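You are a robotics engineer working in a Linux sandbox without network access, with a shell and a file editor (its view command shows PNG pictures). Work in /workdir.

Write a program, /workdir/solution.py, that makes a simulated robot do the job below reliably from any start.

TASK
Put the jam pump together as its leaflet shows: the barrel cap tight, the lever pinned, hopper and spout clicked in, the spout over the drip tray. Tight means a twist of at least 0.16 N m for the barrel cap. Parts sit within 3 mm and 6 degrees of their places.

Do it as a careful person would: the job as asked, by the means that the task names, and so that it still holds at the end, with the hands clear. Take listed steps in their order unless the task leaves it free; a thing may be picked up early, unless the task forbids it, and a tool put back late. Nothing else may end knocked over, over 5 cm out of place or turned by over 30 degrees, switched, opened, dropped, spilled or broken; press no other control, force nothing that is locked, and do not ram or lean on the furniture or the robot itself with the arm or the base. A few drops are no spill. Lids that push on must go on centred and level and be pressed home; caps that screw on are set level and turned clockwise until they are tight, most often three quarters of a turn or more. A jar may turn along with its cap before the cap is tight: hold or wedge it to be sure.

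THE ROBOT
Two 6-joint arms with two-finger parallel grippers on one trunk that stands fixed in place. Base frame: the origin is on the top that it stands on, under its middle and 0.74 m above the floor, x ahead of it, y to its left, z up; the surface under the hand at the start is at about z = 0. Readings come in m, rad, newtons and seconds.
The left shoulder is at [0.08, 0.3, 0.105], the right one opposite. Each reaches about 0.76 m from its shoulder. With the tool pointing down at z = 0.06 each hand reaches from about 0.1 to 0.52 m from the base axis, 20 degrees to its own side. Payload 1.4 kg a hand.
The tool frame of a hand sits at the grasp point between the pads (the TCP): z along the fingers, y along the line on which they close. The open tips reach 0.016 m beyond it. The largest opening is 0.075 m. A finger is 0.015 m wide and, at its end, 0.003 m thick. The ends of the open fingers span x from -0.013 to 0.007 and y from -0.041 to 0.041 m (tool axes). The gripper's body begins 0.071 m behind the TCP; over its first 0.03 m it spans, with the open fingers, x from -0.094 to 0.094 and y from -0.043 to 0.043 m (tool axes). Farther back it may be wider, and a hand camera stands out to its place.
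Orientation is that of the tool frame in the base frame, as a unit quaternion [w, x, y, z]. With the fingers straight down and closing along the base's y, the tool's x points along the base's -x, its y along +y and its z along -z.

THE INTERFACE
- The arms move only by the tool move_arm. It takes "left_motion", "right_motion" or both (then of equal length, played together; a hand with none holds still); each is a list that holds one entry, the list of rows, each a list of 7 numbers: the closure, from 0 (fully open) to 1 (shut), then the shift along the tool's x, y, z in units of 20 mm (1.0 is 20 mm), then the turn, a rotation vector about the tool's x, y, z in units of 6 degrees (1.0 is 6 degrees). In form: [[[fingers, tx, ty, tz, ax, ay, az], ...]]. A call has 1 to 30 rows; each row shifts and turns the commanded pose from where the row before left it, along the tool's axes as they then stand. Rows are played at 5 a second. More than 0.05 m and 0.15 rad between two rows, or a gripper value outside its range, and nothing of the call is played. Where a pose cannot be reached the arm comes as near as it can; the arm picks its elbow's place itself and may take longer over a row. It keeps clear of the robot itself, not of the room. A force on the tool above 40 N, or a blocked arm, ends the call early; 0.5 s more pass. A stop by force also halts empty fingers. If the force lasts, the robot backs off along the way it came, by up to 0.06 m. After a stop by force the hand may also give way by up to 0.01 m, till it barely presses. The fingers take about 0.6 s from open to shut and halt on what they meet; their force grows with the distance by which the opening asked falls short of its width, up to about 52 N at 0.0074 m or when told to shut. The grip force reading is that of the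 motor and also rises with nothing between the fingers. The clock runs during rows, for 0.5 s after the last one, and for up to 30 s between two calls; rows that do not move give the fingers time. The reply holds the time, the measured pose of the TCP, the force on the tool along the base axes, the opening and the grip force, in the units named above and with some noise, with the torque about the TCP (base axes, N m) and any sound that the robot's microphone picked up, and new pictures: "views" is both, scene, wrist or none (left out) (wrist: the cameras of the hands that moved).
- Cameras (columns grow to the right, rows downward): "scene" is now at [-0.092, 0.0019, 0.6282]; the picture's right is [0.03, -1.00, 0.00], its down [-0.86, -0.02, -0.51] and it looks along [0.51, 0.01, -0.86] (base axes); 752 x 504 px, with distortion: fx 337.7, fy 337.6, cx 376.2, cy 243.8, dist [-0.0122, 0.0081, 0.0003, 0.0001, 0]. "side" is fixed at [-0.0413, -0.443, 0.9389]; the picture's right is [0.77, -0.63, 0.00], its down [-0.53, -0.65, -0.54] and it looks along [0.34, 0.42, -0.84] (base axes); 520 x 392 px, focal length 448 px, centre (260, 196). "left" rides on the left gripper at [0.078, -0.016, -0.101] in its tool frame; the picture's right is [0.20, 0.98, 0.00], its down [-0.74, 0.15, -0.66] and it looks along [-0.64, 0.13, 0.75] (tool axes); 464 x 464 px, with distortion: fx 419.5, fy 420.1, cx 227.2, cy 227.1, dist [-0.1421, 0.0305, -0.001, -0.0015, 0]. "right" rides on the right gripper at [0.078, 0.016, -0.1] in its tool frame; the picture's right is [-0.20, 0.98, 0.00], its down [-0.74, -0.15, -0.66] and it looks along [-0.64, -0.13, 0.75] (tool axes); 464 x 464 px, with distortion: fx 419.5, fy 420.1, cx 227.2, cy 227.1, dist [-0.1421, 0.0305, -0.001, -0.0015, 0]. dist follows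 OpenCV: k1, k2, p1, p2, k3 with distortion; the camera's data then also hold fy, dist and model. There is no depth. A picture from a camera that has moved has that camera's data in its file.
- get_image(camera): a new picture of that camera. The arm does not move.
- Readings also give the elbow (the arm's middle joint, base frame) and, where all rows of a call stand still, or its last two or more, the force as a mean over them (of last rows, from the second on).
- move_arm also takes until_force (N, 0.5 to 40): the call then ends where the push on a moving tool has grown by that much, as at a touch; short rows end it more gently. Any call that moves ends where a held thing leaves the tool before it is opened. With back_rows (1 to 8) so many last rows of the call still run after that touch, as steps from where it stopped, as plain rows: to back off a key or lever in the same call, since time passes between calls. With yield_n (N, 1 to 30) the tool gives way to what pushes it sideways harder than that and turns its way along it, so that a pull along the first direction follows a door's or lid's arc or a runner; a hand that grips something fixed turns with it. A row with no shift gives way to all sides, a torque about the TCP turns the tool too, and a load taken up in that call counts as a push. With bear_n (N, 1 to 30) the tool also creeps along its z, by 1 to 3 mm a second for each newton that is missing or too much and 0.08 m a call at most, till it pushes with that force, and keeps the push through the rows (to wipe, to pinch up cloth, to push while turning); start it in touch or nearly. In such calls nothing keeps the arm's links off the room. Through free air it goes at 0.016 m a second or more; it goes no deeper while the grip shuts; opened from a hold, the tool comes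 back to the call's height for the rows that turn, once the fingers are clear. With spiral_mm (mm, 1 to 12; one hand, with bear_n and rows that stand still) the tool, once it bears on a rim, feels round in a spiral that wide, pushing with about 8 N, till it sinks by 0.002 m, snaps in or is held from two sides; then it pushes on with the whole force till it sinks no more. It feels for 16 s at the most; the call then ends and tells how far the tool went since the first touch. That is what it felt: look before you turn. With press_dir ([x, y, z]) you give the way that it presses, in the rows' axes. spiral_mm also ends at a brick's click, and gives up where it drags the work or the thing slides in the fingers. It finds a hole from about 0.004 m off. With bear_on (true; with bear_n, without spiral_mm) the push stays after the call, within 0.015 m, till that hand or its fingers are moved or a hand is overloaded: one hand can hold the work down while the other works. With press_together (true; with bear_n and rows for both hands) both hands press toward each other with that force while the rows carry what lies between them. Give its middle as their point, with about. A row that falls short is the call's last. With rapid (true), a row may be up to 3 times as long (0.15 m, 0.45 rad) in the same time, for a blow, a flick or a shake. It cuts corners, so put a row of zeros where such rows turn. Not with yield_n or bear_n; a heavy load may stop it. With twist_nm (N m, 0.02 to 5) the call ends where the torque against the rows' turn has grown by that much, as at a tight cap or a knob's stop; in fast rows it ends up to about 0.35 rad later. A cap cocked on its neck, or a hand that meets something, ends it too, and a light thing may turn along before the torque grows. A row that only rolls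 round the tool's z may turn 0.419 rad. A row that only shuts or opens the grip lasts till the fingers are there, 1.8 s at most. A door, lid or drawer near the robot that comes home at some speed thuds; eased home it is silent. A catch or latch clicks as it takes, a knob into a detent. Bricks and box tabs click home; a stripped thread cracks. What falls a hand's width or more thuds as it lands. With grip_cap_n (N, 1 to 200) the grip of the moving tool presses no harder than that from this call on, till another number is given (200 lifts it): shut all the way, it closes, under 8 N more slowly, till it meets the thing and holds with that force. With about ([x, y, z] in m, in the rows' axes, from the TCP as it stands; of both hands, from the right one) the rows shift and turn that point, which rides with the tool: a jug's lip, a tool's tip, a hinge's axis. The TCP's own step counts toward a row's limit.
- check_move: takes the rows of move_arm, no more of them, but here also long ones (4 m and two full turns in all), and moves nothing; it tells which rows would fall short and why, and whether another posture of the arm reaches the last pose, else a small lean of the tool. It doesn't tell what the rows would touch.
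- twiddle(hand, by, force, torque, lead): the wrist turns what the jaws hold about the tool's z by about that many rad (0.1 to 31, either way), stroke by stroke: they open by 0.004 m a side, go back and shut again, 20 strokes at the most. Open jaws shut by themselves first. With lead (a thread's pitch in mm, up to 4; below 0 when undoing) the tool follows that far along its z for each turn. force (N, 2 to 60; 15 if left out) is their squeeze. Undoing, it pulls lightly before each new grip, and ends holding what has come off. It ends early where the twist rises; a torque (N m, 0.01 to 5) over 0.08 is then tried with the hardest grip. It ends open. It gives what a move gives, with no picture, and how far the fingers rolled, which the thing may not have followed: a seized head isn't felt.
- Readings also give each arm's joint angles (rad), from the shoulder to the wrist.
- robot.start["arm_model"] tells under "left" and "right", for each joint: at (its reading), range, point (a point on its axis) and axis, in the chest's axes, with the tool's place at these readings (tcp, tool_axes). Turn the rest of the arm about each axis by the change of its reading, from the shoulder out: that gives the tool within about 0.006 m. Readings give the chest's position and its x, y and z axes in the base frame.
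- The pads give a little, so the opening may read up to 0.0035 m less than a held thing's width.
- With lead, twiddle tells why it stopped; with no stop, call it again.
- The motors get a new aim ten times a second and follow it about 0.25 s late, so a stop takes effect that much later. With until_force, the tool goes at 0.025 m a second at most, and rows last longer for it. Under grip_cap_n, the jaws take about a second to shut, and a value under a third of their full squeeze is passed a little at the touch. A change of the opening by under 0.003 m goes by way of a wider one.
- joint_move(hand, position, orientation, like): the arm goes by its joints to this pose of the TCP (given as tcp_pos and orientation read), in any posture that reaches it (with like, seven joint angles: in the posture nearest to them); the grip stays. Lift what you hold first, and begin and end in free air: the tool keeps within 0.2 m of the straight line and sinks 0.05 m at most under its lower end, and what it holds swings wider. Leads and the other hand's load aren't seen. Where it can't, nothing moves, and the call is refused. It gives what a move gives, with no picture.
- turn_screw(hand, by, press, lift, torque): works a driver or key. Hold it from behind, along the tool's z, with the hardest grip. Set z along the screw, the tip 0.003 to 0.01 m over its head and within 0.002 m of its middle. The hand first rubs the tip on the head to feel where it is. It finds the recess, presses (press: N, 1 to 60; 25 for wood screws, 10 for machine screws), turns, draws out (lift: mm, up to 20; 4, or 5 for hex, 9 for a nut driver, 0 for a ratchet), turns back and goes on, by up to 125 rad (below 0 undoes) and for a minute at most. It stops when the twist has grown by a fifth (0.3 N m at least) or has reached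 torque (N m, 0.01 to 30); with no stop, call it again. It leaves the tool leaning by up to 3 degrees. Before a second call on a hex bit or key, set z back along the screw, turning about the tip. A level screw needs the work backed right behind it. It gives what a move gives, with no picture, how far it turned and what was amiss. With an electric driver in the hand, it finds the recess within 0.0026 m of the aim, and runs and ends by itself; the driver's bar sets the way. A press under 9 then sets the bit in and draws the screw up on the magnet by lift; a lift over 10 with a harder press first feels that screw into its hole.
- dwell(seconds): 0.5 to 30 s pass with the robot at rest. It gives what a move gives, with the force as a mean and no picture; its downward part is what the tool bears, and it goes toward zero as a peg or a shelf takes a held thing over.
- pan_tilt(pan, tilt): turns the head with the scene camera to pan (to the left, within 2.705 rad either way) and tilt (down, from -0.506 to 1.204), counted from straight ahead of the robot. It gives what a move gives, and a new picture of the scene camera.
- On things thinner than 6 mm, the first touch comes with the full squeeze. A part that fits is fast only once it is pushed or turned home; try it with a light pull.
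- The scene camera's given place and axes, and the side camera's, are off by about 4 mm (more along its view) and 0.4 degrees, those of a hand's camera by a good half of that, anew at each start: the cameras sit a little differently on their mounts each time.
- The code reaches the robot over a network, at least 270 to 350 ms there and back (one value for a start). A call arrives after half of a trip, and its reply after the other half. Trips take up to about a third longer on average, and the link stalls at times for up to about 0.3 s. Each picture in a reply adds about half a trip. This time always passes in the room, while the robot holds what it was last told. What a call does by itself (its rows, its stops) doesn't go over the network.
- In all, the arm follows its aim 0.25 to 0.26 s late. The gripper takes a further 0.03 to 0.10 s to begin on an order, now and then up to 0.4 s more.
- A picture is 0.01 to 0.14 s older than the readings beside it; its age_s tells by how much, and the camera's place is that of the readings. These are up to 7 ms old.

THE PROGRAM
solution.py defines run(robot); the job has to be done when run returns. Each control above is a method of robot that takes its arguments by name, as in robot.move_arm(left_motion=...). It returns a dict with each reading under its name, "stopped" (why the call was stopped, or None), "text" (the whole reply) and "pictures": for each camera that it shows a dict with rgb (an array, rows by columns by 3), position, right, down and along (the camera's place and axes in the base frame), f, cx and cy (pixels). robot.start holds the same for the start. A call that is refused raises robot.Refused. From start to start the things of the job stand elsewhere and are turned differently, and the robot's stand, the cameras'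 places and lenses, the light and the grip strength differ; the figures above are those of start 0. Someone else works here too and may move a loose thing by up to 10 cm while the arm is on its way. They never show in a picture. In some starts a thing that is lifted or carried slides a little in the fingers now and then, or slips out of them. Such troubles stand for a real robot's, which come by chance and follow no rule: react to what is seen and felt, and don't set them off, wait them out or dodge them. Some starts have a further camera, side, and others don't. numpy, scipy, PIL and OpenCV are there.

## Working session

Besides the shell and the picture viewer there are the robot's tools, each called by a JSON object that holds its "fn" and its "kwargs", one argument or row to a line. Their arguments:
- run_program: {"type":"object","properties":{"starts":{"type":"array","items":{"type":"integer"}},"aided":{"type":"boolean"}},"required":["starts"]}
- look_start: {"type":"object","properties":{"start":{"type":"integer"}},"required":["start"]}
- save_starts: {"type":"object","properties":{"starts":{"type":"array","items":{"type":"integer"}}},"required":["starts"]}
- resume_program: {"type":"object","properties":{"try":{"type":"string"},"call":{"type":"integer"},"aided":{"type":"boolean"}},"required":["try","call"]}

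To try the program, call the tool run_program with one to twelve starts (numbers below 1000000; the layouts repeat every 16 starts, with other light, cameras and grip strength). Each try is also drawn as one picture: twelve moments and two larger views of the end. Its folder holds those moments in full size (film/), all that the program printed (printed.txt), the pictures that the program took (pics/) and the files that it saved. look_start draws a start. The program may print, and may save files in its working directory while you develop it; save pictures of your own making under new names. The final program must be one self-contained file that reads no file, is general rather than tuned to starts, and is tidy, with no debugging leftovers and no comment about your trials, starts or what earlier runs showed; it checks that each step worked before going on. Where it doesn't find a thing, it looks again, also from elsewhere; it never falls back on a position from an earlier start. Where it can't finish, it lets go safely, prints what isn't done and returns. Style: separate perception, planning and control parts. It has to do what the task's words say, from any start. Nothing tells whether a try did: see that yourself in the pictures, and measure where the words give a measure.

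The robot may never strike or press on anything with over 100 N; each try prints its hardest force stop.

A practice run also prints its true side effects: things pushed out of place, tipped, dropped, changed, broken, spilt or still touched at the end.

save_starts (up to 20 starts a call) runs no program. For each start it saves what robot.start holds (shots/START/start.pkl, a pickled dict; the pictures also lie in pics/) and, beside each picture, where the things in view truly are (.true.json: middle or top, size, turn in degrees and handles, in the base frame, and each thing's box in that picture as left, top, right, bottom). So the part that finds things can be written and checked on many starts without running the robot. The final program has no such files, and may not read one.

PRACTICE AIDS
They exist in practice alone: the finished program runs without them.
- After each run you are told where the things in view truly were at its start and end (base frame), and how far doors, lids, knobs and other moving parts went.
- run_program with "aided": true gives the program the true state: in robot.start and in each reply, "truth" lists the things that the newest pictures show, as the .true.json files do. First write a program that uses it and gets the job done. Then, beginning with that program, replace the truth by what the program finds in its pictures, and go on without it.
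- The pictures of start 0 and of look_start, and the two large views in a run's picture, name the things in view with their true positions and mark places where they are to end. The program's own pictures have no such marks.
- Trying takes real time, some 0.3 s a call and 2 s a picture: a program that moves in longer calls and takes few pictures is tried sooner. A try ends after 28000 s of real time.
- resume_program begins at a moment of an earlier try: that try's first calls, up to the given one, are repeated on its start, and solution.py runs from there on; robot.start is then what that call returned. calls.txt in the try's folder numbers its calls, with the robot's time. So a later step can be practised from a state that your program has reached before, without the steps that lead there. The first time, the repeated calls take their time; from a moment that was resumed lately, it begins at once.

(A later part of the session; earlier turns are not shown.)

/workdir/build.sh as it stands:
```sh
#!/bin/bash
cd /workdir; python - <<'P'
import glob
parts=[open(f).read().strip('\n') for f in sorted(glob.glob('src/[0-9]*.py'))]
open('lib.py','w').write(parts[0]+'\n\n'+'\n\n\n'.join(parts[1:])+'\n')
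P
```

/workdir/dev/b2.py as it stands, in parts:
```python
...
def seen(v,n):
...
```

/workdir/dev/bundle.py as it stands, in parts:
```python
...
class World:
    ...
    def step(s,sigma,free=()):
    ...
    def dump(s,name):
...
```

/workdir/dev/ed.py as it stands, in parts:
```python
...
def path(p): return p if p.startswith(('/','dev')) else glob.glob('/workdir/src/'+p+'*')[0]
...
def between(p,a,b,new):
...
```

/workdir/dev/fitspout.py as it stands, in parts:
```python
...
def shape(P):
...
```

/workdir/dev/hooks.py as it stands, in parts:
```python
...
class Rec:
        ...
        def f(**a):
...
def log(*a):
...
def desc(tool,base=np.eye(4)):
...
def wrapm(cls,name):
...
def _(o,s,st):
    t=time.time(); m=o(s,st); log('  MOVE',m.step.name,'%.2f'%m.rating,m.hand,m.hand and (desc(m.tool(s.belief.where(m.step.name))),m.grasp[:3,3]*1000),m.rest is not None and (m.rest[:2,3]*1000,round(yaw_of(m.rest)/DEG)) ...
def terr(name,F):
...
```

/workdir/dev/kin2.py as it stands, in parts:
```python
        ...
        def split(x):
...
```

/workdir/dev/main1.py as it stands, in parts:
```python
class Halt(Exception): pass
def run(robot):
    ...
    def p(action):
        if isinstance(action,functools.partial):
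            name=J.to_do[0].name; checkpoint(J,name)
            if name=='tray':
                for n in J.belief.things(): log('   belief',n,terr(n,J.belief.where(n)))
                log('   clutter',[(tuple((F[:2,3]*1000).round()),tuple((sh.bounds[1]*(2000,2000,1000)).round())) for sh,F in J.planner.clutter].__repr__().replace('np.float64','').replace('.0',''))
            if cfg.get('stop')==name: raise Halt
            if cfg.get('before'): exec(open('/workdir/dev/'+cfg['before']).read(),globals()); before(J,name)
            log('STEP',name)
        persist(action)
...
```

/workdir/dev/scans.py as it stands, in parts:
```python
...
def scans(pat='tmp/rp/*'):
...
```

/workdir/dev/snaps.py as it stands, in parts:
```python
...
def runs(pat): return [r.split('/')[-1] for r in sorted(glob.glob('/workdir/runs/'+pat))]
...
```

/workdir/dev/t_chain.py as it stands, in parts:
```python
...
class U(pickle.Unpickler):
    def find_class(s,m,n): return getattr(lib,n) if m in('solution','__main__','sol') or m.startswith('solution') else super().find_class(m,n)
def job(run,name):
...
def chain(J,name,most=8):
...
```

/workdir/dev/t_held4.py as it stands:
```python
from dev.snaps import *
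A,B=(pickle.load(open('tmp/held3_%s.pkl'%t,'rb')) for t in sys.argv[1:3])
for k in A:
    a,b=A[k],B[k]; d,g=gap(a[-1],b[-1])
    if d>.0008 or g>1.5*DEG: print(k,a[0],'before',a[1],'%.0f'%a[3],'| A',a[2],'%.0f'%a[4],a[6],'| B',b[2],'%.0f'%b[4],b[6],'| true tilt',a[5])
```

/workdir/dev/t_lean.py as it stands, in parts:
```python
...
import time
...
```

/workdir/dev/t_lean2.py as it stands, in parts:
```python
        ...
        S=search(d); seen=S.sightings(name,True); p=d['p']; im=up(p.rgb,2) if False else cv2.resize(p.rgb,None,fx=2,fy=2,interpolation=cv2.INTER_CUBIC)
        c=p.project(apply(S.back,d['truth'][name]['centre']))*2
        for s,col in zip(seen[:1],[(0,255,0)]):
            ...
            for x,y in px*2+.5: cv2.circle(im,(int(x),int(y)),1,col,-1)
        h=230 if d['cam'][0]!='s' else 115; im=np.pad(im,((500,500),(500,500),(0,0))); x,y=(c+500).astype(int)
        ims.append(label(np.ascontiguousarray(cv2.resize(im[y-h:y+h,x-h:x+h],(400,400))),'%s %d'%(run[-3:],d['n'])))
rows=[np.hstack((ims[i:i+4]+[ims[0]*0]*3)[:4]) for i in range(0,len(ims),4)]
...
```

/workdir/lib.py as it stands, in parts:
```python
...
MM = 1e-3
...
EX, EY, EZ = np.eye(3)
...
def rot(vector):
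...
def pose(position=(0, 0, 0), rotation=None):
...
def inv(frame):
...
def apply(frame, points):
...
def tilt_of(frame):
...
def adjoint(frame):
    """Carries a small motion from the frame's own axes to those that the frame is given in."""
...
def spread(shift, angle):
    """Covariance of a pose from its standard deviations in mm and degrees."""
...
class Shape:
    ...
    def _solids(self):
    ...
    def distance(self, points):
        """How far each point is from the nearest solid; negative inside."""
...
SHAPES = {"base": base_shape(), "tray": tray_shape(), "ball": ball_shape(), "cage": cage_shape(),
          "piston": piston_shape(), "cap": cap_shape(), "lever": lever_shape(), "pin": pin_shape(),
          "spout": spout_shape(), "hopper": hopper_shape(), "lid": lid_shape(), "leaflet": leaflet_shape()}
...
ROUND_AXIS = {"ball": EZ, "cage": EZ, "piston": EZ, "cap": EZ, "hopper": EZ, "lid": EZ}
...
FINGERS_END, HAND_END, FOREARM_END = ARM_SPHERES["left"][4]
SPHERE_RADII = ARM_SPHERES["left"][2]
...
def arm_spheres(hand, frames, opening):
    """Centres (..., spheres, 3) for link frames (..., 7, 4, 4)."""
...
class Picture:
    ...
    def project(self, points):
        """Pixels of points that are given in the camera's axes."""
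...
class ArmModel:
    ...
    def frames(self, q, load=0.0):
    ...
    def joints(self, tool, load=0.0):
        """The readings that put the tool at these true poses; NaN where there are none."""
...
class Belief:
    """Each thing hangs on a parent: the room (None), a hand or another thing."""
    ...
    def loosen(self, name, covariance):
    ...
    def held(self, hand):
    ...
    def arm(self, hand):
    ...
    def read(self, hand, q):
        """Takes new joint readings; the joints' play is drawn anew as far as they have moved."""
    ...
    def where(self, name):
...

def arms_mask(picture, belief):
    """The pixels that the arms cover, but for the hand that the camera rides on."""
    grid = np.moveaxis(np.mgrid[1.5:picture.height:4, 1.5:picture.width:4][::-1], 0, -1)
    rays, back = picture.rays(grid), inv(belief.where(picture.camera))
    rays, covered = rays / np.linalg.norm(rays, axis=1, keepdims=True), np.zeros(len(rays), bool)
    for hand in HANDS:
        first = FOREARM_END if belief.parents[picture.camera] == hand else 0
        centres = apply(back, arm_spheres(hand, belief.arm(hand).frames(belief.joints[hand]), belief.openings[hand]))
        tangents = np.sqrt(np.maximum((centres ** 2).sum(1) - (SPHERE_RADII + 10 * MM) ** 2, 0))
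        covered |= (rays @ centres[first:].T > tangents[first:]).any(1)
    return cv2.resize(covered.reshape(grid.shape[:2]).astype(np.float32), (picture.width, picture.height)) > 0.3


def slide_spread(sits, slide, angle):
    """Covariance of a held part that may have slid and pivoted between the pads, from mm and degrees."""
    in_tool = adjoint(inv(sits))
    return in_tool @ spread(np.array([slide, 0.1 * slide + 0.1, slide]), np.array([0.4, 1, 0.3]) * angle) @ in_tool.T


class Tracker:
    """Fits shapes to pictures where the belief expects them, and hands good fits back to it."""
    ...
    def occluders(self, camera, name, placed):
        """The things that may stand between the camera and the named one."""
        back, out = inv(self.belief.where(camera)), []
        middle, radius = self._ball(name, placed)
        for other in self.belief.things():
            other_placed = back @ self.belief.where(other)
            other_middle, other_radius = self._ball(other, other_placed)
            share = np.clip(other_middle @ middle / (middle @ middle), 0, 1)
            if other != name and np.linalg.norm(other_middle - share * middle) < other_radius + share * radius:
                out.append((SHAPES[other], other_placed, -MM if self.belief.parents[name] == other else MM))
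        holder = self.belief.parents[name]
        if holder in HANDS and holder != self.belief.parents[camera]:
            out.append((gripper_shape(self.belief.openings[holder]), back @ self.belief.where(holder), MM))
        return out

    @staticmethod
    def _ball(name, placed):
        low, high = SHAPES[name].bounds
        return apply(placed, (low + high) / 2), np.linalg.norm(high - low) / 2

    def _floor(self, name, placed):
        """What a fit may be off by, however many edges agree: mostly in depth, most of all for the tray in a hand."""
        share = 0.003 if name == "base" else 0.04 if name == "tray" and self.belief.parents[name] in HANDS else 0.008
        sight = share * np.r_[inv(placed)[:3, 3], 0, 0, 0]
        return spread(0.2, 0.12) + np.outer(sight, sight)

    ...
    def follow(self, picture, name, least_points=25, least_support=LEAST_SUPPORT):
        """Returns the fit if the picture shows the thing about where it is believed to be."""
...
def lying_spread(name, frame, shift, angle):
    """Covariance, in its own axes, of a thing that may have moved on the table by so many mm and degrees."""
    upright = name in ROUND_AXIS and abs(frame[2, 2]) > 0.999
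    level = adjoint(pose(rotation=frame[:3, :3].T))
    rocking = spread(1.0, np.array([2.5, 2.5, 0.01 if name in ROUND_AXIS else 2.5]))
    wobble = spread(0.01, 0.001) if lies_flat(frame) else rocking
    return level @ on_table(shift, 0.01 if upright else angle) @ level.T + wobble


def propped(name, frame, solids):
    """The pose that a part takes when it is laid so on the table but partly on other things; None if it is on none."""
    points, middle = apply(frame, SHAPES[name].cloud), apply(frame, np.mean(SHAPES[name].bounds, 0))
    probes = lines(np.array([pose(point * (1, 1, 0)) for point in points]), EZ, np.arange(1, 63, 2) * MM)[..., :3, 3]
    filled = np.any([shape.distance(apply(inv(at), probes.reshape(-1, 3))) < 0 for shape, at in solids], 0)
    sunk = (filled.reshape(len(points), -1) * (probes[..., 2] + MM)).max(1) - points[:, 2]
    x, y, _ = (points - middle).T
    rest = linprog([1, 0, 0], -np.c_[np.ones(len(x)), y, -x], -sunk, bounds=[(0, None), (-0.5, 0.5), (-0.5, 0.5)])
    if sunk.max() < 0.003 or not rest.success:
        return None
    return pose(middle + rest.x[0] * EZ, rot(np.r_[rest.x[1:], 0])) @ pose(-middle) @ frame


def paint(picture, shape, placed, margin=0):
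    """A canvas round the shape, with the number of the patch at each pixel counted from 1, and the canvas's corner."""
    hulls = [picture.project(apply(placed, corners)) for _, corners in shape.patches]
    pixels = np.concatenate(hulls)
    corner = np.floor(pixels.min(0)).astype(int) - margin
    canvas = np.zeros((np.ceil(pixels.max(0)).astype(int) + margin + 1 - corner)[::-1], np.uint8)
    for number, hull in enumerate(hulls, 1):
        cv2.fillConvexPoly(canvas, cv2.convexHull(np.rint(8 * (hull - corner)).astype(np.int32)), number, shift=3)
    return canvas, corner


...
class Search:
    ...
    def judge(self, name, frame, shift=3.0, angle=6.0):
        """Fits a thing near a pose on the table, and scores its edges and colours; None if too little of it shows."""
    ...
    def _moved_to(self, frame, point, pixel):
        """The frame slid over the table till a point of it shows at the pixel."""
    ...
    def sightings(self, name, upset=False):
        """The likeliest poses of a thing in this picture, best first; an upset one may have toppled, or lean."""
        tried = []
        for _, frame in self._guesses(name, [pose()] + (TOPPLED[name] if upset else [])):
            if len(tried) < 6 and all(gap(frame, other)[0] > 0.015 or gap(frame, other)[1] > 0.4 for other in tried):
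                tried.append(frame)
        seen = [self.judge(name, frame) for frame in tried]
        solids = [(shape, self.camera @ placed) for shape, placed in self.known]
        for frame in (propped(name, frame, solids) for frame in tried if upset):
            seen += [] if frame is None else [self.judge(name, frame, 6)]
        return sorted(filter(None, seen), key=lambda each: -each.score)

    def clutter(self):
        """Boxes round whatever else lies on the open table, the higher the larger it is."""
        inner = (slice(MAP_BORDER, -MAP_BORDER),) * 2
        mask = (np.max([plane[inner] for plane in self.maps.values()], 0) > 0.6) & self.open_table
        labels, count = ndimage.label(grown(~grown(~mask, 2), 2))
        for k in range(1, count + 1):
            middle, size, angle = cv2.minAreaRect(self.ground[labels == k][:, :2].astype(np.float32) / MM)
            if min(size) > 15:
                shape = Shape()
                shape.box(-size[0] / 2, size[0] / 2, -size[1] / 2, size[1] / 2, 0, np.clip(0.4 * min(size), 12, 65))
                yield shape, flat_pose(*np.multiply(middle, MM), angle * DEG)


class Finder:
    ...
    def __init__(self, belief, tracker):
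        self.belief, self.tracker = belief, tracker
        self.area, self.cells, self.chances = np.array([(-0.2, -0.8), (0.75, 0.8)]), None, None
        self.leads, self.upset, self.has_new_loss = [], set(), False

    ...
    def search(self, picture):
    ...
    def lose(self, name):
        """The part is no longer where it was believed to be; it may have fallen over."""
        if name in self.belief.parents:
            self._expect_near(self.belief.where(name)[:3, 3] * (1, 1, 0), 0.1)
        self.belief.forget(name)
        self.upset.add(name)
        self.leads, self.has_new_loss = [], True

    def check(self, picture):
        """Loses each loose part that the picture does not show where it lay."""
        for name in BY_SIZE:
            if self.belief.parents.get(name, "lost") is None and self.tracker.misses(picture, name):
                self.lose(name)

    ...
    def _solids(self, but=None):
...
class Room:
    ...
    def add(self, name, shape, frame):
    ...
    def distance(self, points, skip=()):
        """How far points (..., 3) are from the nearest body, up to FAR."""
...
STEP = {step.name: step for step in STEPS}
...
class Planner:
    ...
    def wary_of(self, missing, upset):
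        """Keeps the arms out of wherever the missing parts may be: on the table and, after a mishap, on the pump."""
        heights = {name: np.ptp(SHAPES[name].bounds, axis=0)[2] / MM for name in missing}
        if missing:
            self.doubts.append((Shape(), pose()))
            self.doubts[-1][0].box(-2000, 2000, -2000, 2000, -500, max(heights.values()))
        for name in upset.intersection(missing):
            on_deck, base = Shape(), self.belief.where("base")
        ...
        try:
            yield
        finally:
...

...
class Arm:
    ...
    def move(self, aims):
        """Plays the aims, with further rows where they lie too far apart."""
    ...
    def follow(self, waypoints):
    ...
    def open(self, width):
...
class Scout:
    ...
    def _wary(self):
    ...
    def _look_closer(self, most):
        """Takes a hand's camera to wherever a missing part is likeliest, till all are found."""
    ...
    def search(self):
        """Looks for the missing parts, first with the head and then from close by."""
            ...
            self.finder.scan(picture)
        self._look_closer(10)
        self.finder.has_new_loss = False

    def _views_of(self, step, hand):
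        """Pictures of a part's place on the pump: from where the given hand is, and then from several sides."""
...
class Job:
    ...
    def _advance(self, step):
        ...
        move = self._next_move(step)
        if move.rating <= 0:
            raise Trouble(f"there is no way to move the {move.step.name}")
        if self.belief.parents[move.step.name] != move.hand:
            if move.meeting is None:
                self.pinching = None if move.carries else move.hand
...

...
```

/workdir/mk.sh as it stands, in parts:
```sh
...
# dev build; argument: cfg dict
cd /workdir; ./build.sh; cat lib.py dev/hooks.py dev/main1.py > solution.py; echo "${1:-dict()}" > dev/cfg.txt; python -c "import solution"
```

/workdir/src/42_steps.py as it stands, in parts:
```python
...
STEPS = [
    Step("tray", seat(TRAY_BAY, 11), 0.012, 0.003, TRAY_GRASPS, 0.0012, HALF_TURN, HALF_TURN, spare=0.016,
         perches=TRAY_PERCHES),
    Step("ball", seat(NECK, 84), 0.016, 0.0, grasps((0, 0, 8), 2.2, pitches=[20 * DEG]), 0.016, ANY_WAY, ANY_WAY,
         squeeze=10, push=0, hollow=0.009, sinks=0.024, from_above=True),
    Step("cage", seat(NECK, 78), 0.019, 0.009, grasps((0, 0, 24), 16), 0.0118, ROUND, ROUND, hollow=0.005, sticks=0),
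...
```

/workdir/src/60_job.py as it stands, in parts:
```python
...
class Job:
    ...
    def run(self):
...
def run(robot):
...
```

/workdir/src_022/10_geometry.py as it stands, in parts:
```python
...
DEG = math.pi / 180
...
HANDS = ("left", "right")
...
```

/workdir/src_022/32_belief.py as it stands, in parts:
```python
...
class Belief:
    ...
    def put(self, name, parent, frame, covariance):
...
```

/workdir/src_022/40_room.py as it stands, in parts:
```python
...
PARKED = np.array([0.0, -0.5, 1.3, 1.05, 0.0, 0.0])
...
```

View /workdir/tmp/a.png

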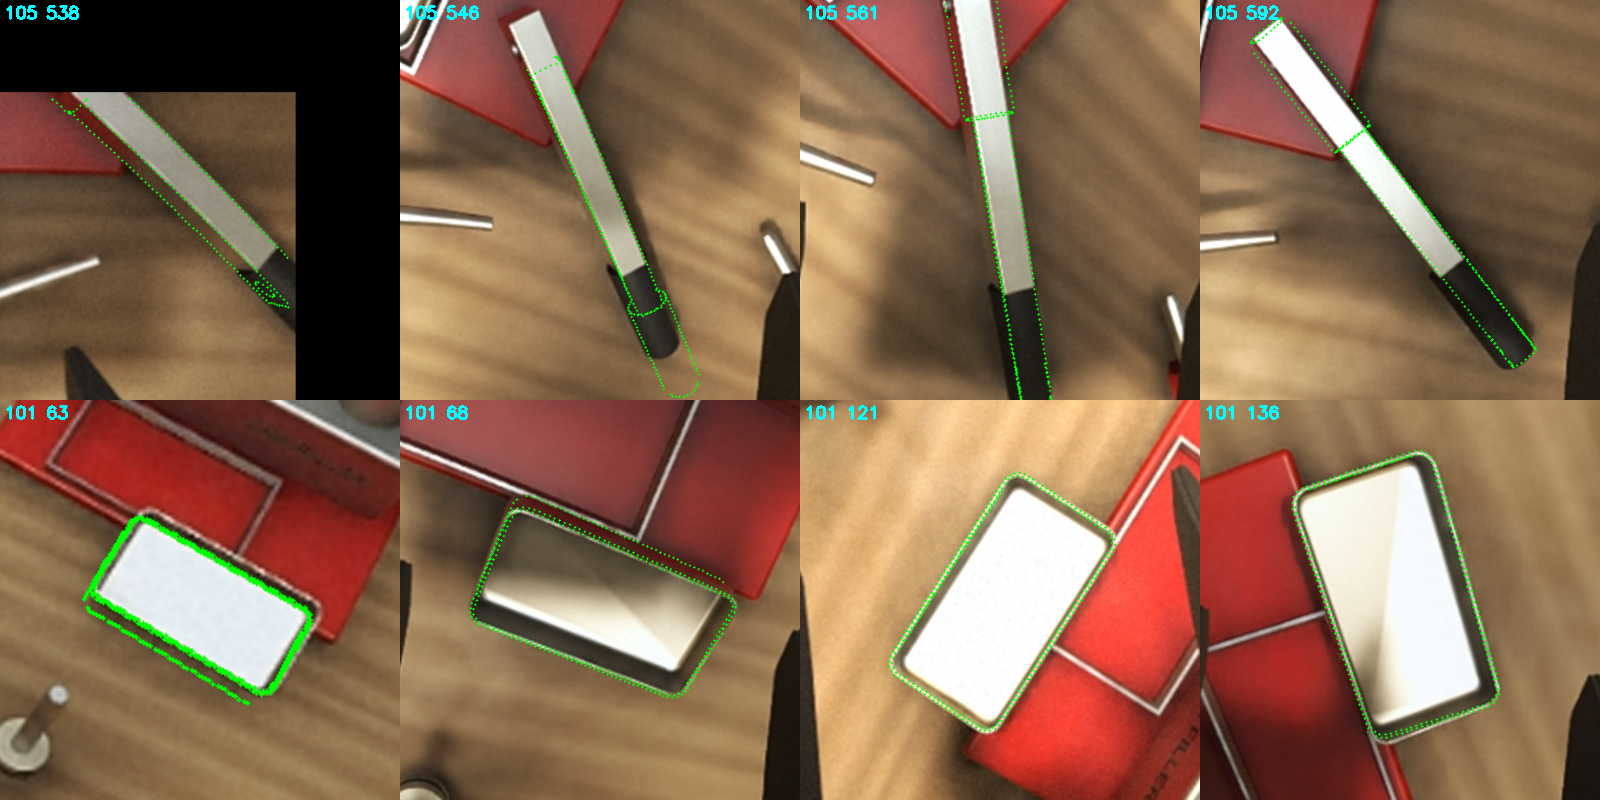

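```bash
cd /workdir; cat > tmp/e.py <<'E'
from dev.ed import *
between('36_','def propped','def paint','''def propped(name, frame, solids):
    """The pose that a part takes when it is laid so on the table but partly on other things; None if it is on none."""
    points, middle = apply(frame, SHAPES[name].cloud), apply(frame, np.mean(SHAPES[name].bounds, 0))
    heights = np.arange(1, 63, 2) * MM
    probes = (points[:, None] * (1, 1, 0) + np.outer(heights, EZ)).reshape(-1, 3)
    depths = -np.min([shape.distance(apply(inv(at), probes)) for shape, at in solids], 0).reshape(len(points), -1)
    if (depths * (heights > points[:, 2:])).max() < 0.003:
        return None
    x, y, _ = (points - middle).T
    clear = points[:, 2] - ((depths > 0) * (heights + MM)).max(1)
    rest = linprog([1, 0, 0], -np.c_[np.ones(len(x)), y, -x], clear, bounds=[(0, None), (-0.5, 0.5), (-0.5, 0.5)]).x
    return pose(middle + rest[0] * EZ, rot(np.r_[rest[1:], 0])) @ pose(-middle) @ frame


''')
between('36_','''        seen = [self.judge(name, frame) for frame in tried]''','''    def clutter''','''        seen = filter(None, (self.judge(name, frame) for frame in tried))
        return sorted(filter(None, map(self._propped, seen) if upset else seen), key=lambda each: -each.score)

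    def _propped(self, seen):
        """The sighting anew with the part raised, if it overlaps something that it can only lie on."""
        frame = propped(seen.name, seen.frame, [(shape, self.camera @ placed) for shape, placed in self.known])
        if frame is None:
            return seen
        pixel = self.picture.project(apply(self.back, seen.middle))
        return self.judge(seen.name, self._moved_to(frame, np.mean(SHAPES[seen.name].bounds, 0), pixel))

''')
sub('36_','spread(1.0, np.array([2.5, 2.5, 0.01 if name in ROUND_AXIS else 2.5]))','spread(1.5, np.array([4.0, 4.0, 0.01 if name in ROUND_AXIS else 4.0]))')
E
./py tmp/e.py; cat tmp/held3.log; ./build.sh; ./py dev/t_lean.py 022_start105:lever:504:600 022_start101:tray:50:140 | grep "|\|err" | cut -c1-130 | grep -v "s -0.[3-9]"
```

```text
683
105 507 s lever true tilt 7 3.1s 0.08 err 4 tilt 7 z 18 | -0.01 err 3 tilt 77 z 17 | -0.15 err 955 tilt 0 z 9
105 509 s lever true tilt 7 2.5s 0.17 err 2 tilt 5 z 15 | 0.14 err 4 tilt 7 z 18 | 0.10 err 9 tilt 104 z 9
105 518 l lever true tilt 7 3.8s -0.18 err 943 tilt 0 z 9 | -1.02 err 857 tilt 0 z 9
105 521 l lever true tilt 7 2.1s -0.02 err 909 tilt 76 z 14 | -0.14 err 936 tilt 104 z 14 | -0.22 err 923 tilt 75 z 24
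105 538 r lever true tilt 7 2.3s -0.03 err 14 tilt 8 z 20 | -0.09 err 28 tilt 7 z 19 | -0.14 err 10 tilt 89 z 8
105 546 l lever true tilt 7 2.7s 0.32 err 2 tilt 7 z 15 | 0.13 err 2 tilt 7 z 15 | 0.13 err 12 tilt 97 z 6
105 556 s lever true tilt 7 3.0s 0.14 err 3 tilt 7 z 18 | -0.03 err 6 tilt 80 z 12 | -0.14 err 53 tilt 0 z 9
105 558 s lever true tilt 7 1.9s 0.19 err 2 tilt 5 z 15 | 0.12 err 4 tilt 8 z 19 | 0.09 err 10 tilt 104 z 8
105 561 l lever true tilt 7 2.5s -0.00 err 3 tilt 101 z 16 | -0.01 err 8 tilt 6 z 14 | -0.04 err 39 tilt 6 z 13
105 574 s lever true tilt 7 3.3s 0.11 err 4 tilt 7 z 18 | -0.04 err 7 tilt 79 z 12 | -0.15 err 53 tilt 0 z 9
105 576 s lever true tilt 7 2.1s 0.19 err 2 tilt 5 z 15 | 0.15 err 4 tilt 8 z 19 | 0.10 err 10 tilt 104 z 8
105 580 r lever true tilt 7 1.9s 0.06 err 2 tilt 6 z 16
105 587 s lever true tilt 7 3.3s 0.11 err 4 tilt 7 z 18 | -0.05 err 4 tilt 80 z 15 | -0.14 err 52 tilt 0 z 9
105 589 s lever true tilt 7 2.1s 0.17 err 2 tilt 5 z 15 | 0.10 err 10 tilt 104 z 8 | 0.09 err 3 tilt 7 z 18
105 592 l lever true tilt 7 2.5s 0.12 err 2 tilt 6 z 16 | 0.00 err 7 tilt 90 z 10 | -0.04 err 3 tilt 91 z 16
101 62 s tray true tilt 20 0.9s 0.10 err 9 tilt 0 z 8 | 0.10 err 9 tilt 0 z 8 | -0.06 err 205 tilt 0 z 8
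101 63 s tray true tilt 20 0.9s 0.15 err 9 tilt 0 z 8 | 0.14 err 9 tilt 0 z 8 | -0.23 err 633 tilt 0 z 8
101 68 l tray true tilt 20 1.3s -0.17 err 9 tilt 0 z 8 | -0.18 err 9 tilt 0 z 8 | -0.39 err 33 tilt 14 z 16
101 76 r tray true tilt 20 0.3s -1.26 err 551 tilt 5 z 12 | -1.34 err 618 tilt 0 z 8 | -1.52 err 622 tilt 0 z 8
101 79 r tray true tilt 20 0.6s -0.26 err 184 tilt 11 z 14 | -0.46 err 207 tilt 0 z 8 | -0.51 err 207 tilt 0 z 8
101 85 r tray true tilt 20 0.5s -1.08 err 281 tilt 0 z 8 | -1.34 err 295 tilt 0 z 8 | -1.46 err 248 tilt 41 z 47
101 117 s tray true tilt 20 1.0s 0.10 err 9 tilt 0 z 8 | 0.09 err 9 tilt 0 z 8 | -0.04 err 199 tilt 0 z 8
101 118 s tray true tilt 20 1.0s 0.11 err 9 tilt 0 z 8 | 0.11 err 9 tilt 0 z 8 | -0.07 err 207 tilt 0 z 8
101 121 r tray true tilt 20 1.0s 0.11 err 9 tilt 0 z 8 | 0.10 err 9 tilt 0 z 8 | -0.57 err 34 tilt 9 z 16
101 131 s tray true tilt 20 1.0s 0.10 err 9 tilt 0 z 8 | 0.08 err 9 tilt 0 z 8 | -0.03 err 199 tilt 0 z 8
101 132 s tray true tilt 20 1.2s 0.09 err 9 tilt 0 z 8 | 0.09 err 9 tilt 0 z 8 | -0.20 err 207 tilt 0 z 8
101 136 l tray true tilt 20 1.6s 0.50 err 3 tilt 17 z 14 | 0.39 err 9 tilt 0 z 8 | 0.08 err 9 tilt 0 z 8
```

```bash
cd /workdir; ./py dev/t_held4.py old new | sed 's/np.float64//g' | cut -c1-220
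```

```text
('022_start97', 532) spout before [-1.3 -3.2  2.5] 81 | A [ 0.  -3.9  7.9] 84 ((0.64), 29) | B [ 0.2 -4.5  1. ] 83 ((0.5), 66) | true tilt 77
('022_start98', 503) pin before [-0.  -0.6 -0.4] 9 | A [ 1.6 -1.3 -6.8] 18 ((0.8), 34) | B [ 0.6 -1.   0.2] 5 ((0.61), 75) | true tilt 90
('022_start98', 507) pin before [ 3.1  1.4 -6.9] 10 | A [  4.1   4.9 -10. ] 10 ((0.77), 38) | B [ 3.1  2.1 -6.9] 9 ((0.66), 37) | true tilt 105
```

```bash
cd /workdir; cat > dev/t_lean3.py <<'E'
"sequential fits with a wide prior"
from dev.snaps import *
import time
def study(run,name,ns,Z,A):
    D={d['n']:d for d in scans('runs/'+run) if d['n'] in ns}; d=D[ns[0]]; s=search(d).sightings(name,True)[0]; F=s.frame; T=d['truth'][name]
    b=Belief(); b.joints={h:PARKED for h in HANDS}; t=Tracker(b); b.put('base',None,d['things']['base'],spread(.1,.01))
    mid=pose(np.mean(SHAPES[name].bounds,0)); lev=adjoint(mid@pose(rotation=F[:3,:3].T))
    b.put(name,None,F,lev@spread(np.array([Z,Z,Z]),np.array([A,A,3]))@lev.T)
    out=['start err %.0f tilt %.0f'%(np.linalg.norm(middle(name,F)-T['centre'])*1000,tilt_of(F)/DEG)]
    for n in ns[1:]+ns[:1]:
        d=D[n]; p=d['p']; p.camera='c'; b.put('c',None,b.where('base')@inv(d['things']['base'])@d['camera'],spread(.7,.15)); t0=time.time(); f=t.follow(p,name); F=b.where(name)
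        out.append('%s err %.0f tilt %.0f %.1fs'%(f and '%.2f/%d/%.1f'%(f.support,f.count,f.surprise),np.linalg.norm(middle(name,F)-T['centre'])*1000,tilt_of(F)/DEG,time.time()-t0))
    print(run[-3:],name,T.get('tilt'),' | '.join(out))
if __name__=='__main__':
  for Z,A in ((5,9),(3,6)):
    for ns in ([68,121,136],[121,136,68],[121,68,136]): study('022_start101','tray',ns,Z,A)
    for ns in ([546,561,580,592],[561,592,546],[592,580,561]): study('022_start105','lever',ns,Z,A)
E
./py dev/t_lean3.py
```

```text
101 tray 20 start err 9 tilt 0 | 0.84/296/2.1 err 6 tilt 17 0.2s | 0.95/340/2.3 err 5 tilt 17 0.1s | 0.82/344/2.3 err 4 tilt 18 0.1s
101 tray 20 start err 9 tilt 0 | 0.95/340/2.3 err 4 tilt 18 0.2s | 0.76/344/1.4 err 3 tilt 18 0.1s | 0.88/319/0.8 err 3 tilt 18 0.0s
101 tray 20 start err 9 tilt 0 | 0.82/319/2.2 err 6 tilt 19 0.3s | 0.88/337/2.4 err 4 tilt 19 0.1s | 0.86/319/1.8 err 4 tilt 18 0.0s
105 lever 7 start err 2 tilt 7 | 0.88/287/0.4 err 1 tilt 8 0.4s | 0.92/201/1.9 err 1 tilt 8 0.1s | 0.88/274/2.3 err 1 tilt 7 0.1s | 0.83/285/0.7 err 1 tilt 7 0.0s
105 lever 7 start err 3 tilt 101 | 0.59/331/1.3 err 3 tilt 91 0.4s | 0.57/286/1.9 err 3 tilt 93 0.1s | None err 3 tilt 93 0.1s
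105 lever 7 start err 2 tilt 6 | 0.85/200/2.0 err 5 tilt 5 0.3s | 0.63/282/4.0 err 3 tilt 8 0.1s | 0.59/292/1.5 err 3 tilt 7 0.1s
101 tray 20 start err 9 tilt 0 | 0.78/321/0.9 err 10 tilt 2 0.1s | 0.81/340/1.3 err 10 tilt 3 0.1s | 0.67/297/2.1 err 8 tilt 2 0.0s
101 tray 20 start err 9 tilt 0 | 0.87/340/1.0 err 8 tilt 5 0.2s | 0.66/297/1.6 err 7 tilt 5 0.1s | 0.78/321/1.4 err 6 tilt 4 0.0s
101 tray 20 start err 9 tilt 0 | 0.67/297/0.7 err 7 tilt 1 0.1s | 0.88/340/2.8 err 7 tilt 4 0.1s | 0.78/321/1.4 err 6 tilt 4 0.0s
105 lever 7 start err 2 tilt 7 | 0.88/287/0.5 err 1 tilt 8 0.2s | 0.92/202/1.8 err 0 tilt 8 0.1s | 0.88/274/2.3 err 1 tilt 7 0.1s | 0.83/285/0.7 err 1 tilt 7 0.0s
105 lever 7 start err 3 tilt 101 | 0.61/277/1.8 err 3 tilt 91 0.2s | 0.57/286/2.0 err 3 tilt 93 0.1s | None err 3 tilt 93 0.1s
105 lever 7 start err 2 tilt 6 | 0.84/200/2.1 err 3 tilt 4 0.1s | 0.63/282/3.6 err 3 tilt 8 0.1s | 0.60/292/1.5 err 3 tilt 7 0.1s
```

```bash
cd /workdir; cat > tmp/e.py <<'E'
from dev.ed import *
between('34_','def arms_mask','def slide_spread','''def bounding_ball(name, placed):
    low, high = SHAPES[name].bounds
    return apply(placed, (low + high) / 2), np.linalg.norm(high - low) / 2


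def arms_mask(picture, belief):
    """The pixels that the arms and their loads cover, but for the hand that the camera rides on."""
    grid = np.moveaxis(np.mgrid[1.5:picture.height:4, 1.5:picture.width:4][::-1], 0, -1)
    rays, back = picture.rays(grid), inv(belief.where(picture.camera))
    rays, covered = rays / np.linalg.norm(rays, axis=1, keepdims=True), np.zeros(len(rays), bool)
    for hand in HANDS:
        centres = arm_spheres(hand, belief.arm(hand).frames(belief.joints[hand]), belief.openings[hand])
        balls, load = list(zip(centres, SPHERE_RADII + 10 * MM)), belief.held(hand)
        balls += [bounding_ball(load, belief.where(load))] if load else []
        centres, radii = zip(*(balls[FOREARM_END:len(centres)] if belief.parents[picture.camera] == hand else balls))
        centres = apply(back, centres)
        covered |= (rays @ centres.T > np.sqrt(np.maximum((centres ** 2).sum(1) - np.square(radii), 0))).any(1)
    return cv2.resize(covered.reshape(grid.shape[:2]).astype(np.float32), (picture.width, picture.height)) > 0.3


''')
between('34_','''    @staticmethod
    def _ball''','''    def _floor''','')
s=open(path('34_')).read().replace('self._ball(','bounding_ball('); open(path('34_'),'w').write(s)
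sub('36_','self.leads, self.upset, self.has_new_loss = [], set(), False','self.leads, self.upset, self.has_new_loss = [], [], False')
sub('36_','self.upset.add(name)','self.upset.append(name)')
sub('36_','''    def check(self, picture):''','''    def may_lean(self, name, clutter):
        """Whether a part that was found anew lies close to something, or has been missed before."""
        points = apply(self.belief.where(name), SHAPES[name].cloud)
        gaps = [shape.distance(apply(inv(frame), points)).min() for shape, frame in self._solids(name) + clutter]
        return name != "ball" and (min(gaps) < 0.012 or self.upset.count(name) > 1)

    def check(self, picture):''')
sub('44_','for name in upset.intersection(missing):','for name in set(upset).intersection(missing):')
sub('60_','''        self._look_closer(10)
        self.finder.has_new_loss = False
''','''        lost = self.finder.missing
        self._look_closer(10)
        self.finder.has_new_loss = False
        for name in lost:
            if name in self.belief.parents and self.finder.may_lean(name, self.planner.clutter):
                self._study(STEP[name])

    def _study(self, step):
        """Finds the height and the tilt of a loose part from several sides."""
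        lying = self.belief.where(step.name)
        level = adjoint(pose(np.mean(SHAPES[step.name].bounds, 0), lying[:3, :3].T))
        self.belief.loosen(step.name, level @ spread(5, np.array([9, 9, 3])) @ level.T)
        with self._wary():
            list(self._views_of(dataclasses.replace(step, goal=inv(self.belief.where("base")) @ lying, sinks=0), None))
''')
sub('60_','''        if move.rating <= 0:
            raise Trouble''','''        if move.rating <= 0:
            if self.belief.parents[move.step.name] is None:
                self.finder.lose(move.step.name)
            raise Trouble''')
sub('dev/hooks.py',"m.hand and (desc(","m.grasp is not None and (desc(")
E
./py tmp/e.py; ./build.sh; cat >> dev/hooks.py <<'E'
@wrapm(Scout,'_study')
def _(o,s,st):
    a=terr(st.name,s.belief.where(st.name)); o(s,st); log('  STUDY',st.name,a,'->',terr(st.name,s.belief.where(st.name)))
E
cat > dev/t_upset.py <<'E'
"all scans with a missing part after the survey: best true and best false merit"
from dev.snaps import *
import re
for run in runs('022_*')+runs('021_*')+runs('020_*'):
    L=open(f'runs/{run}/log.txt').read(); first={}
    for n,name in re.findall(r'(\d+) +LOSE (\w+)',L): first.setdefault(name,int(n))
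    for d in scans('runs/'+run):
        for name in d['missing']:
            if d['n']<first.get(name,1e9) or name not in d['truth']: continue
            T=d['truth'][name]; seen=search(d).sightings(name,True); tt=T.get('tilt') or 0
            rows=[(s.merit,np.linalg.norm(middle(name,s.frame)-T['centre'])*1000,tilt_of(s.frame)/DEG,s.is_close) for s in seen]
            pickle.dump((run,d['n'],name,tt,T['centre'][2],rows),sys.stdout.buffer); sys.stdout.flush()
E
time ./py dev/t_upset.py > tmp/upset_new.pkl
```

```text
Still running in the background as job /tmp/bash_jobs.1000/8ddd7a782698 (pid 12104).
```

```bash
cd /workdir; cat dev/t_chain.py; ls dev/*.py | tr '\n' ' '
```

```text
"planner coverage for toppled parts: python -m dev.t_chain part[,part] count"
from dev.scans import *
import lib,time,collections
class U(pickle.Unpickler):
    def find_class(s,m,n): return getattr(lib,n) if m in('solution','__main__','sol') or m.startswith('solution') else super().find_class(m,n)
def job(run,name):
    ck=U(open(f'runs/{run}/ck_{name}.pkl','rb')).load(); J=Job.__new__(Job); J.belief=b=Belief(); vars(b).update(ck[1]); J.planner=Planner(b)
    b.joints={h:PARKED.copy() for h in HANDS}; J.pinching=None; J.grasp_failed=False; J.stalls=0
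    for (lo,hi),F in ck[3]: sh=Shape(); sh.box(*np.c_[lo,hi].ravel()*1000); J.planner.clutter.append((sh,F))
    return J
def chain(J,name,most=8):
    b=J.belief; step=STEP[name]; out=[]
    for _ in range(most):
        m=J._next_move(step); n=m.step.name
        if m.rating<=0: return False,out
        out.append('%.2f%s%s%s'%(m.rating,m.hand[0],'' if n==name else '('+n+')','/meet' if m.meeting is not None else '/pinch' if not m.carries else '/rest' if m.rest is not None else ''))
        if b.parents[n]!=m.hand:
            lying=b.where(n); sits=inv(m.grasp)
            if m.meeting is None: J.pinching=None if m.carries else m.hand
            b.put(n,m.hand,sits,spread(1,1)); b.openings[m.hand]=m.step.width
        if m.rest is not None:
            J.pinching=None
            b.put(n,'base',inv(b.where('base'))@m.rest,spread(1,1)) if m.rest[2,3]>.05 and n=='spout' else b.put(n,None,m.rest,spread(1,1))
        elif m.carries and m.meeting is None: return True,out
    return False,out
def landing(J,name,rest,rng):
    b=J.belief; room=J.planner.room('left',(name,'other arm','other hand')); a=b.where(name)[:2,3]; z=(b.where('base')@STEP[name].goal)[:2,3]
    while True:
        s=rng.uniform()**2; F=flat_pose(*(a+s*(z-a)+rng.normal(0,.02+.07*s,2)),rng.uniform(0,6.3))@rest
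        if room.distance(apply(F,SHAPES[name].cloud)).min()>.001: return F
if __name__=='__main__':
  for name in sys.argv[1].split(','):
    R=[r.split('/')[1] for r in sorted(glob.glob(f'runs/02[0-2]_*/ck_{name}.pkl'))]
    rests=TOPPLED[name]+([pose()] if name!='spout' else [])
    for k,rest in enumerate(rests):
        rng=np.random.default_rng(k); res=[]; t=time.time()
        for i in range(int(sys.argv[2])):
            run=R[i*7%len(R)]; J=job(run,name); F=landing(J,name,rest,rng); J.belief.put(name,None,F,spread(1,1)); B=inv(J.belief.where('base'))@F
            ok,out=chain(J,name); res.append((ok,len(out)))
            if (not ok and os.environ.get('V')) or os.environ.get('V')=='2': print('   ',i,run[-3:],'at',(F[:2,3]*1000).round(),'base',(B[:2,3]*1000).round(),'yaw',round(yaw_of(F)/DEG),ok,*out)
        print(name,'tilt %.0f'%(tilt_of(rest)/DEG),'ok %d/%d'%(sum(r[0] for r in res),len(res)),'stuck at first %d'%sum(r==(False,0) for r in res),'moves %.1f'%np.mean([r[1] for r in res if r[0]] or [0]),'%.0fs'%(time.time()-t),flush=True)
dev/b2.py dev/b3.py dev/ba0.py dev/base0.py dev/bundle.py dev/crops.py dev/data.py dev/ed.py dev/exp_cap.py dev/exp_sag.py dev/fitbase.py dev/fitbase2.py dev/fitfinger.py dev/fitspout.py dev/hooks.py dev/kin0.py dev/kin2.py dev/kincal.py dev/lay.py dev/main1.py dev/main_data.py dev/mk_held.py dev/models.py dev/off.py dev/pics.py dev/rec.py dev/replay.py dev/scans.py dev/selfcol.py dev/show.py dev/snap.py dev/snaps.py dev/sum.py dev/t_calls.py dev/t_chain.py dev/t_depth.py dev/t_drift.py dev/t_ekf.py dev/t_find.py dev/t_find2.py dev/t_held.py dev/t_held3.py dev/t_held4.py dev/t_insp.py dev/t_insp2.py dev/t_insp3.py dev/t_insp4.py dev/t_judge.py dev/t_judge2.py dev/t_lean.py dev/t_lean2.py dev/t_lean3.py dev/t_part.py dev/t_plan.py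 dev/t_score.py dev/t_score2.py dev/t_seat.py dev/t_seat2.py dev/t_slide.py dev/t_slips.py dev/t_top.py dev/t_truth.py dev/t_txt.py dev/t_upset.py dev/t_why.py dev/tr.py dev/unused.py 
```

```bash
cd /workdir; cat > dev/t_normal.py <<'E'
"normal planning for each step and each layout"
from dev.t_chain import *
seen={}
for r in sorted(glob.glob('runs/02[0-2]_*/ck_lid.pkl'))+sorted(glob.glob('runs/02[0-2]_*/ck_tray.pkl')):
    run=r.split('/')[1]; seen.setdefault(int(run.split('start')[1])%16,run)
for lay,run in sorted(seen.items()):
    out=[]; t=time.time()
    for st in STEPS:
        if not os.path.exists(f'runs/{run}/ck_{st.name}.pkl'): continue
        J=job(run,st.name)
        if st.name not in J.belief.parents: continue
        ok,o=chain(J,st.name); out.append(st.name[:3]+':'+('' if ok else 'FAIL ')+','.join(o))
    print(lay,' '.join(out),'%.0fs'%(time.time()-t),flush=True)
E
./py dev/t_normal.py
```

```text
0 tra:1.10l bal:0.64l cag:1.40l pis:1.58r cap:1.52r lev:1.37r/rest,1.27r pin:0.90r spo:0.62r/rest,1.42l hop:1.59l lid:1.56l 3s
1 tra:1.11r bal:0.77l cag:1.44l pis:1.58r cap:1.60r lev:1.41r/rest,1.29r pin:0.90r spo:0.81l hop:1.59l lid:1.58l 2s
2 tra:1.10l bal:0.60l cag:1.46l pis:1.58l cap:1.60r lev:1.06r/rest,1.12r pin:0.92r spo:1.38r hop:1.58l lid:1.57l 3s
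3 tra:1.25r/rest,1.13r bal:0.71l cag:1.44l pis:1.59l cap:1.59r lev:1.23l pin:0.93r spo:0.49l/rest,0.62l hop:1.58l lid:1.58l 3s
4 tra:1.04r bal:0.70l cag:1.45l pis:1.58r cap:1.59r lev:0.95r pin:1.04l/rest,0.92r spo:1.26l hop:1.58l lid:1.56l 3s
5 tra:1.09l bal:0.57r cag:1.45l pis:1.58r cap:1.60r lev:1.28r/rest,1.49r pin:1.04r/rest,0.91r spo:0.40l/rest,0.80l/rest,0.73r hop:1.49r lid:1.47r 4s
6 tra:1.11l bal:0.63r cag:1.45r pis:1.60r cap:1.61r lev:1.45r/rest,1.47r pin:0.82r spo:1.31l hop:1.57r lid:1.09l 2s
7 tra:1.11r bal:0.71l cag:0.84l pis:1.57l cap:1.48l lev:1.43r pin:0.88r spo:0.38l/rest,1.50l hop:1.58l lid:1.20l/rest,1.58l 3s
8 tra:0.96r bal:0.78r cag:1.45r pis:1.60r cap:1.55r lev:0.37r/rest,1.48r/rest,1.57r pin:0.73r spo:1.51r hop:1.59r lid:1.58r 3s
9 tra:1.06l bal:0.64l cag:0.91l/rest,1.45l pis:1.58r cap:1.60r lev:0.90r pin:0.80r spo:0.68r hop:1.58l lid:1.56l 2s
10 tra:1.11l bal:0.69l cag:1.10l/rest,1.46r pis:1.59r cap:1.59r lev:1.27r/rest,1.52r pin:0.90r spo:1.24l hop:1.59l lid:1.57l 2s
11 tra:0.95r bal:0.36l cag:1.45r pis:1.50r cap:1.60r lev:1.33r/rest,1.43r pin:0.82r spo:0.62l hop:1.59r lid:1.52r 4s
12 tra:1.10r bal:0.65l cag:1.44l pis:1.58l cap:1.59r lev:0.87l pin:0.91r spo:0.76l/rest,1.01l hop:1.58l lid:1.55l 2s
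13 tra:1.26l/rest,1.14r bal:0.79l cag:1.44l pis:1.56r cap:1.61l lev:0.66l/rest,0.55l pin:0.94r spo:1.50l hop:1.50l lid:1.57l 5s
14 tra:1.10r bal:0.72l cag:1.45l pis:1.59r cap:1.60r lev:0.44l pin:0.76r spo:0.71l hop:1.59l lid:1.52l 2s
15 tra:1.06r bal:0.71r cag:1.44r pis:1.60r cap:1.60r lev:0.81r/rest,1.29r pin:0.81r spo:0.50r/rest,0.95r hop:1.58r lid:1.58r 2s
```

```bash
cd /workdir; cat > dev/t_upset2.py <<'E'
import pickle,numpy as np
f=open('tmp/upset_new.pkl','rb'); R=[]
while True:
    try: R.append(pickle.load(f))
    except EOFError: break
print(len(R))
for run,n,name,tt,z,rows in R:
    if not rows or not rows[0][3]: continue
    m,e,t,c=rows[0]; t2=t if name!='pin' else tt
    good=e<7 and (abs(t2-tt)<12 or (name=='lever' and abs(180-t2-tt)<12))
    true=[r for r in rows if r[1]<7]
    if m>-0.1 and not good or (true and true[0][0]<0.0): print(run[:3],run[9:],n,name,'true tilt',tt,'z',z,'best %.2f err %.0f tilt %.0f'%(m,e,t),'| true',true and '%.2f tilt %.0f'%(true[0][0],true[0][2]))
E
./py dev/t_upset2.py
```

```text
607
022 101 121 tray true tilt 20 z 0.017 best 0.11 err 9 tilt 0 | true []
022 101 185 tray true tilt 20 z 0.017 best -0.16 err 9 tilt 0 | true -0.53 tilt 8
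022 101 219 tray true tilt 20 z 0.017 best 0.06 err 9 tilt 0 | true []
022 102 133 ball true tilt 84 z 0.008 best 0.41 err 2 tilt 0 | true 0.41 tilt 0
022 103 809 spout true tilt 90 z 0.03 best -0.07 err 638 tilt 70 | true []
022 103 940 spout true tilt 90 z 0.03 best -0.09 err 318 tilt 0 | true []
022 105 101 tray true tilt 0 z 0.02 best -0.10 err 207 tilt 0 | true []
022 105 521 lever true tilt 7 z 0.017 best -0.02 err 909 tilt 76 | true []
022 105 538 lever true tilt 7 z 0.017 best -0.03 err 14 tilt 8 | true []
022 105 561 lever true tilt 7 z 0.017 best -0.00 err 3 tilt 101 | true -0.00 tilt 101
022 109 284 ball true tilt 75 z 0.008 best 0.39 err 1 tilt 0 | true 0.39 tilt 0
022 109 713 spout true tilt 90 z 0.008 best 0.03 err 14 tilt 178 | true -0.00 tilt 89
022 98 392 spout true tilt 90 z 0.008 best 0.07 err 3 tilt 77 | true 0.07 tilt 77
022 99 591 spout true tilt 80 z 0.048 best 0.06 err 596 tilt 180 | true []
022 99 606 spout true tilt 80 z 0.048 best -0.06 err 580 tilt 77 | true []
022 99 618 spout true tilt 80 z 0.048 best -0.09 err 692 tilt 176 | true []
022 99 703 spout true tilt 80 z 0.048 best -0.02 err 275 tilt 0 | true []
022 99 705 spout true tilt 80 z 0.048 best -0.01 err 284 tilt 176 | true []
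022 99 707 spout true tilt 80 z 0.048 best 0.04 err 282 tilt 178 | true []
022 99 728 spout true tilt 80 z 0.048 best -0.01 err 463 tilt 76 | true []
022 99 748 spout true tilt 80 z 0.048 best -0.05 err 284 tilt 178 | true []
022 99 766 spout true tilt 80 z 0.048 best -0.03 err 606 tilt 177 | true []
022 99 792 spout true tilt 80 z 0.048 best 0.07 err 513 tilt 71 | true []
022 99 819 spout true tilt 80 z 0.048 best -0.03 err 602 tilt 173 | true []
022 99 827 spout true tilt 80 z 0.048 best -0.06 err 283 tilt 179 | true []
021 85 237 tray true tilt 0 z 0.02 best -0.08 err 175 tilt 0 | true []
```

```bash
cd /workdir; sed -i "s/c=p.project(apply(S.back,d\['truth'\]\[name\]\['centre'\]))\*2/c=p.project(apply(S.back,seen[0].middle))*2/; s/h=230 if/h=160 if/; s/(400,400)/(300,300)/" dev/t_lean2.py; ./py dev/t_lean2.py 022_start99:spout:591:707:792:728 022_start109:spout:713 022_start98:spout:392 022_start103:spout:809 022_start105:lever:521; grep clutter runs/022_start99/log.txt | cut -c1-600
```

```text
  64    clutter [(((419), (799)), ((87), (135), (35))), (((444), (727)), ((80), (44), (18))), (((363), (651)), ((62), (66), (25))), (((363), (550)), ((68), (66), (27))), (((276), (845)), ((31), (20), (12))), (((246), (776)), ((91), (82), (33))), (((263), (647)), ((72), (65), (26))), (((263), (551)), ((66), (69), (26))), (((285), (318)), ((91), (46), (18))), (((285), (318)), ((46), (91), (18)))]
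```

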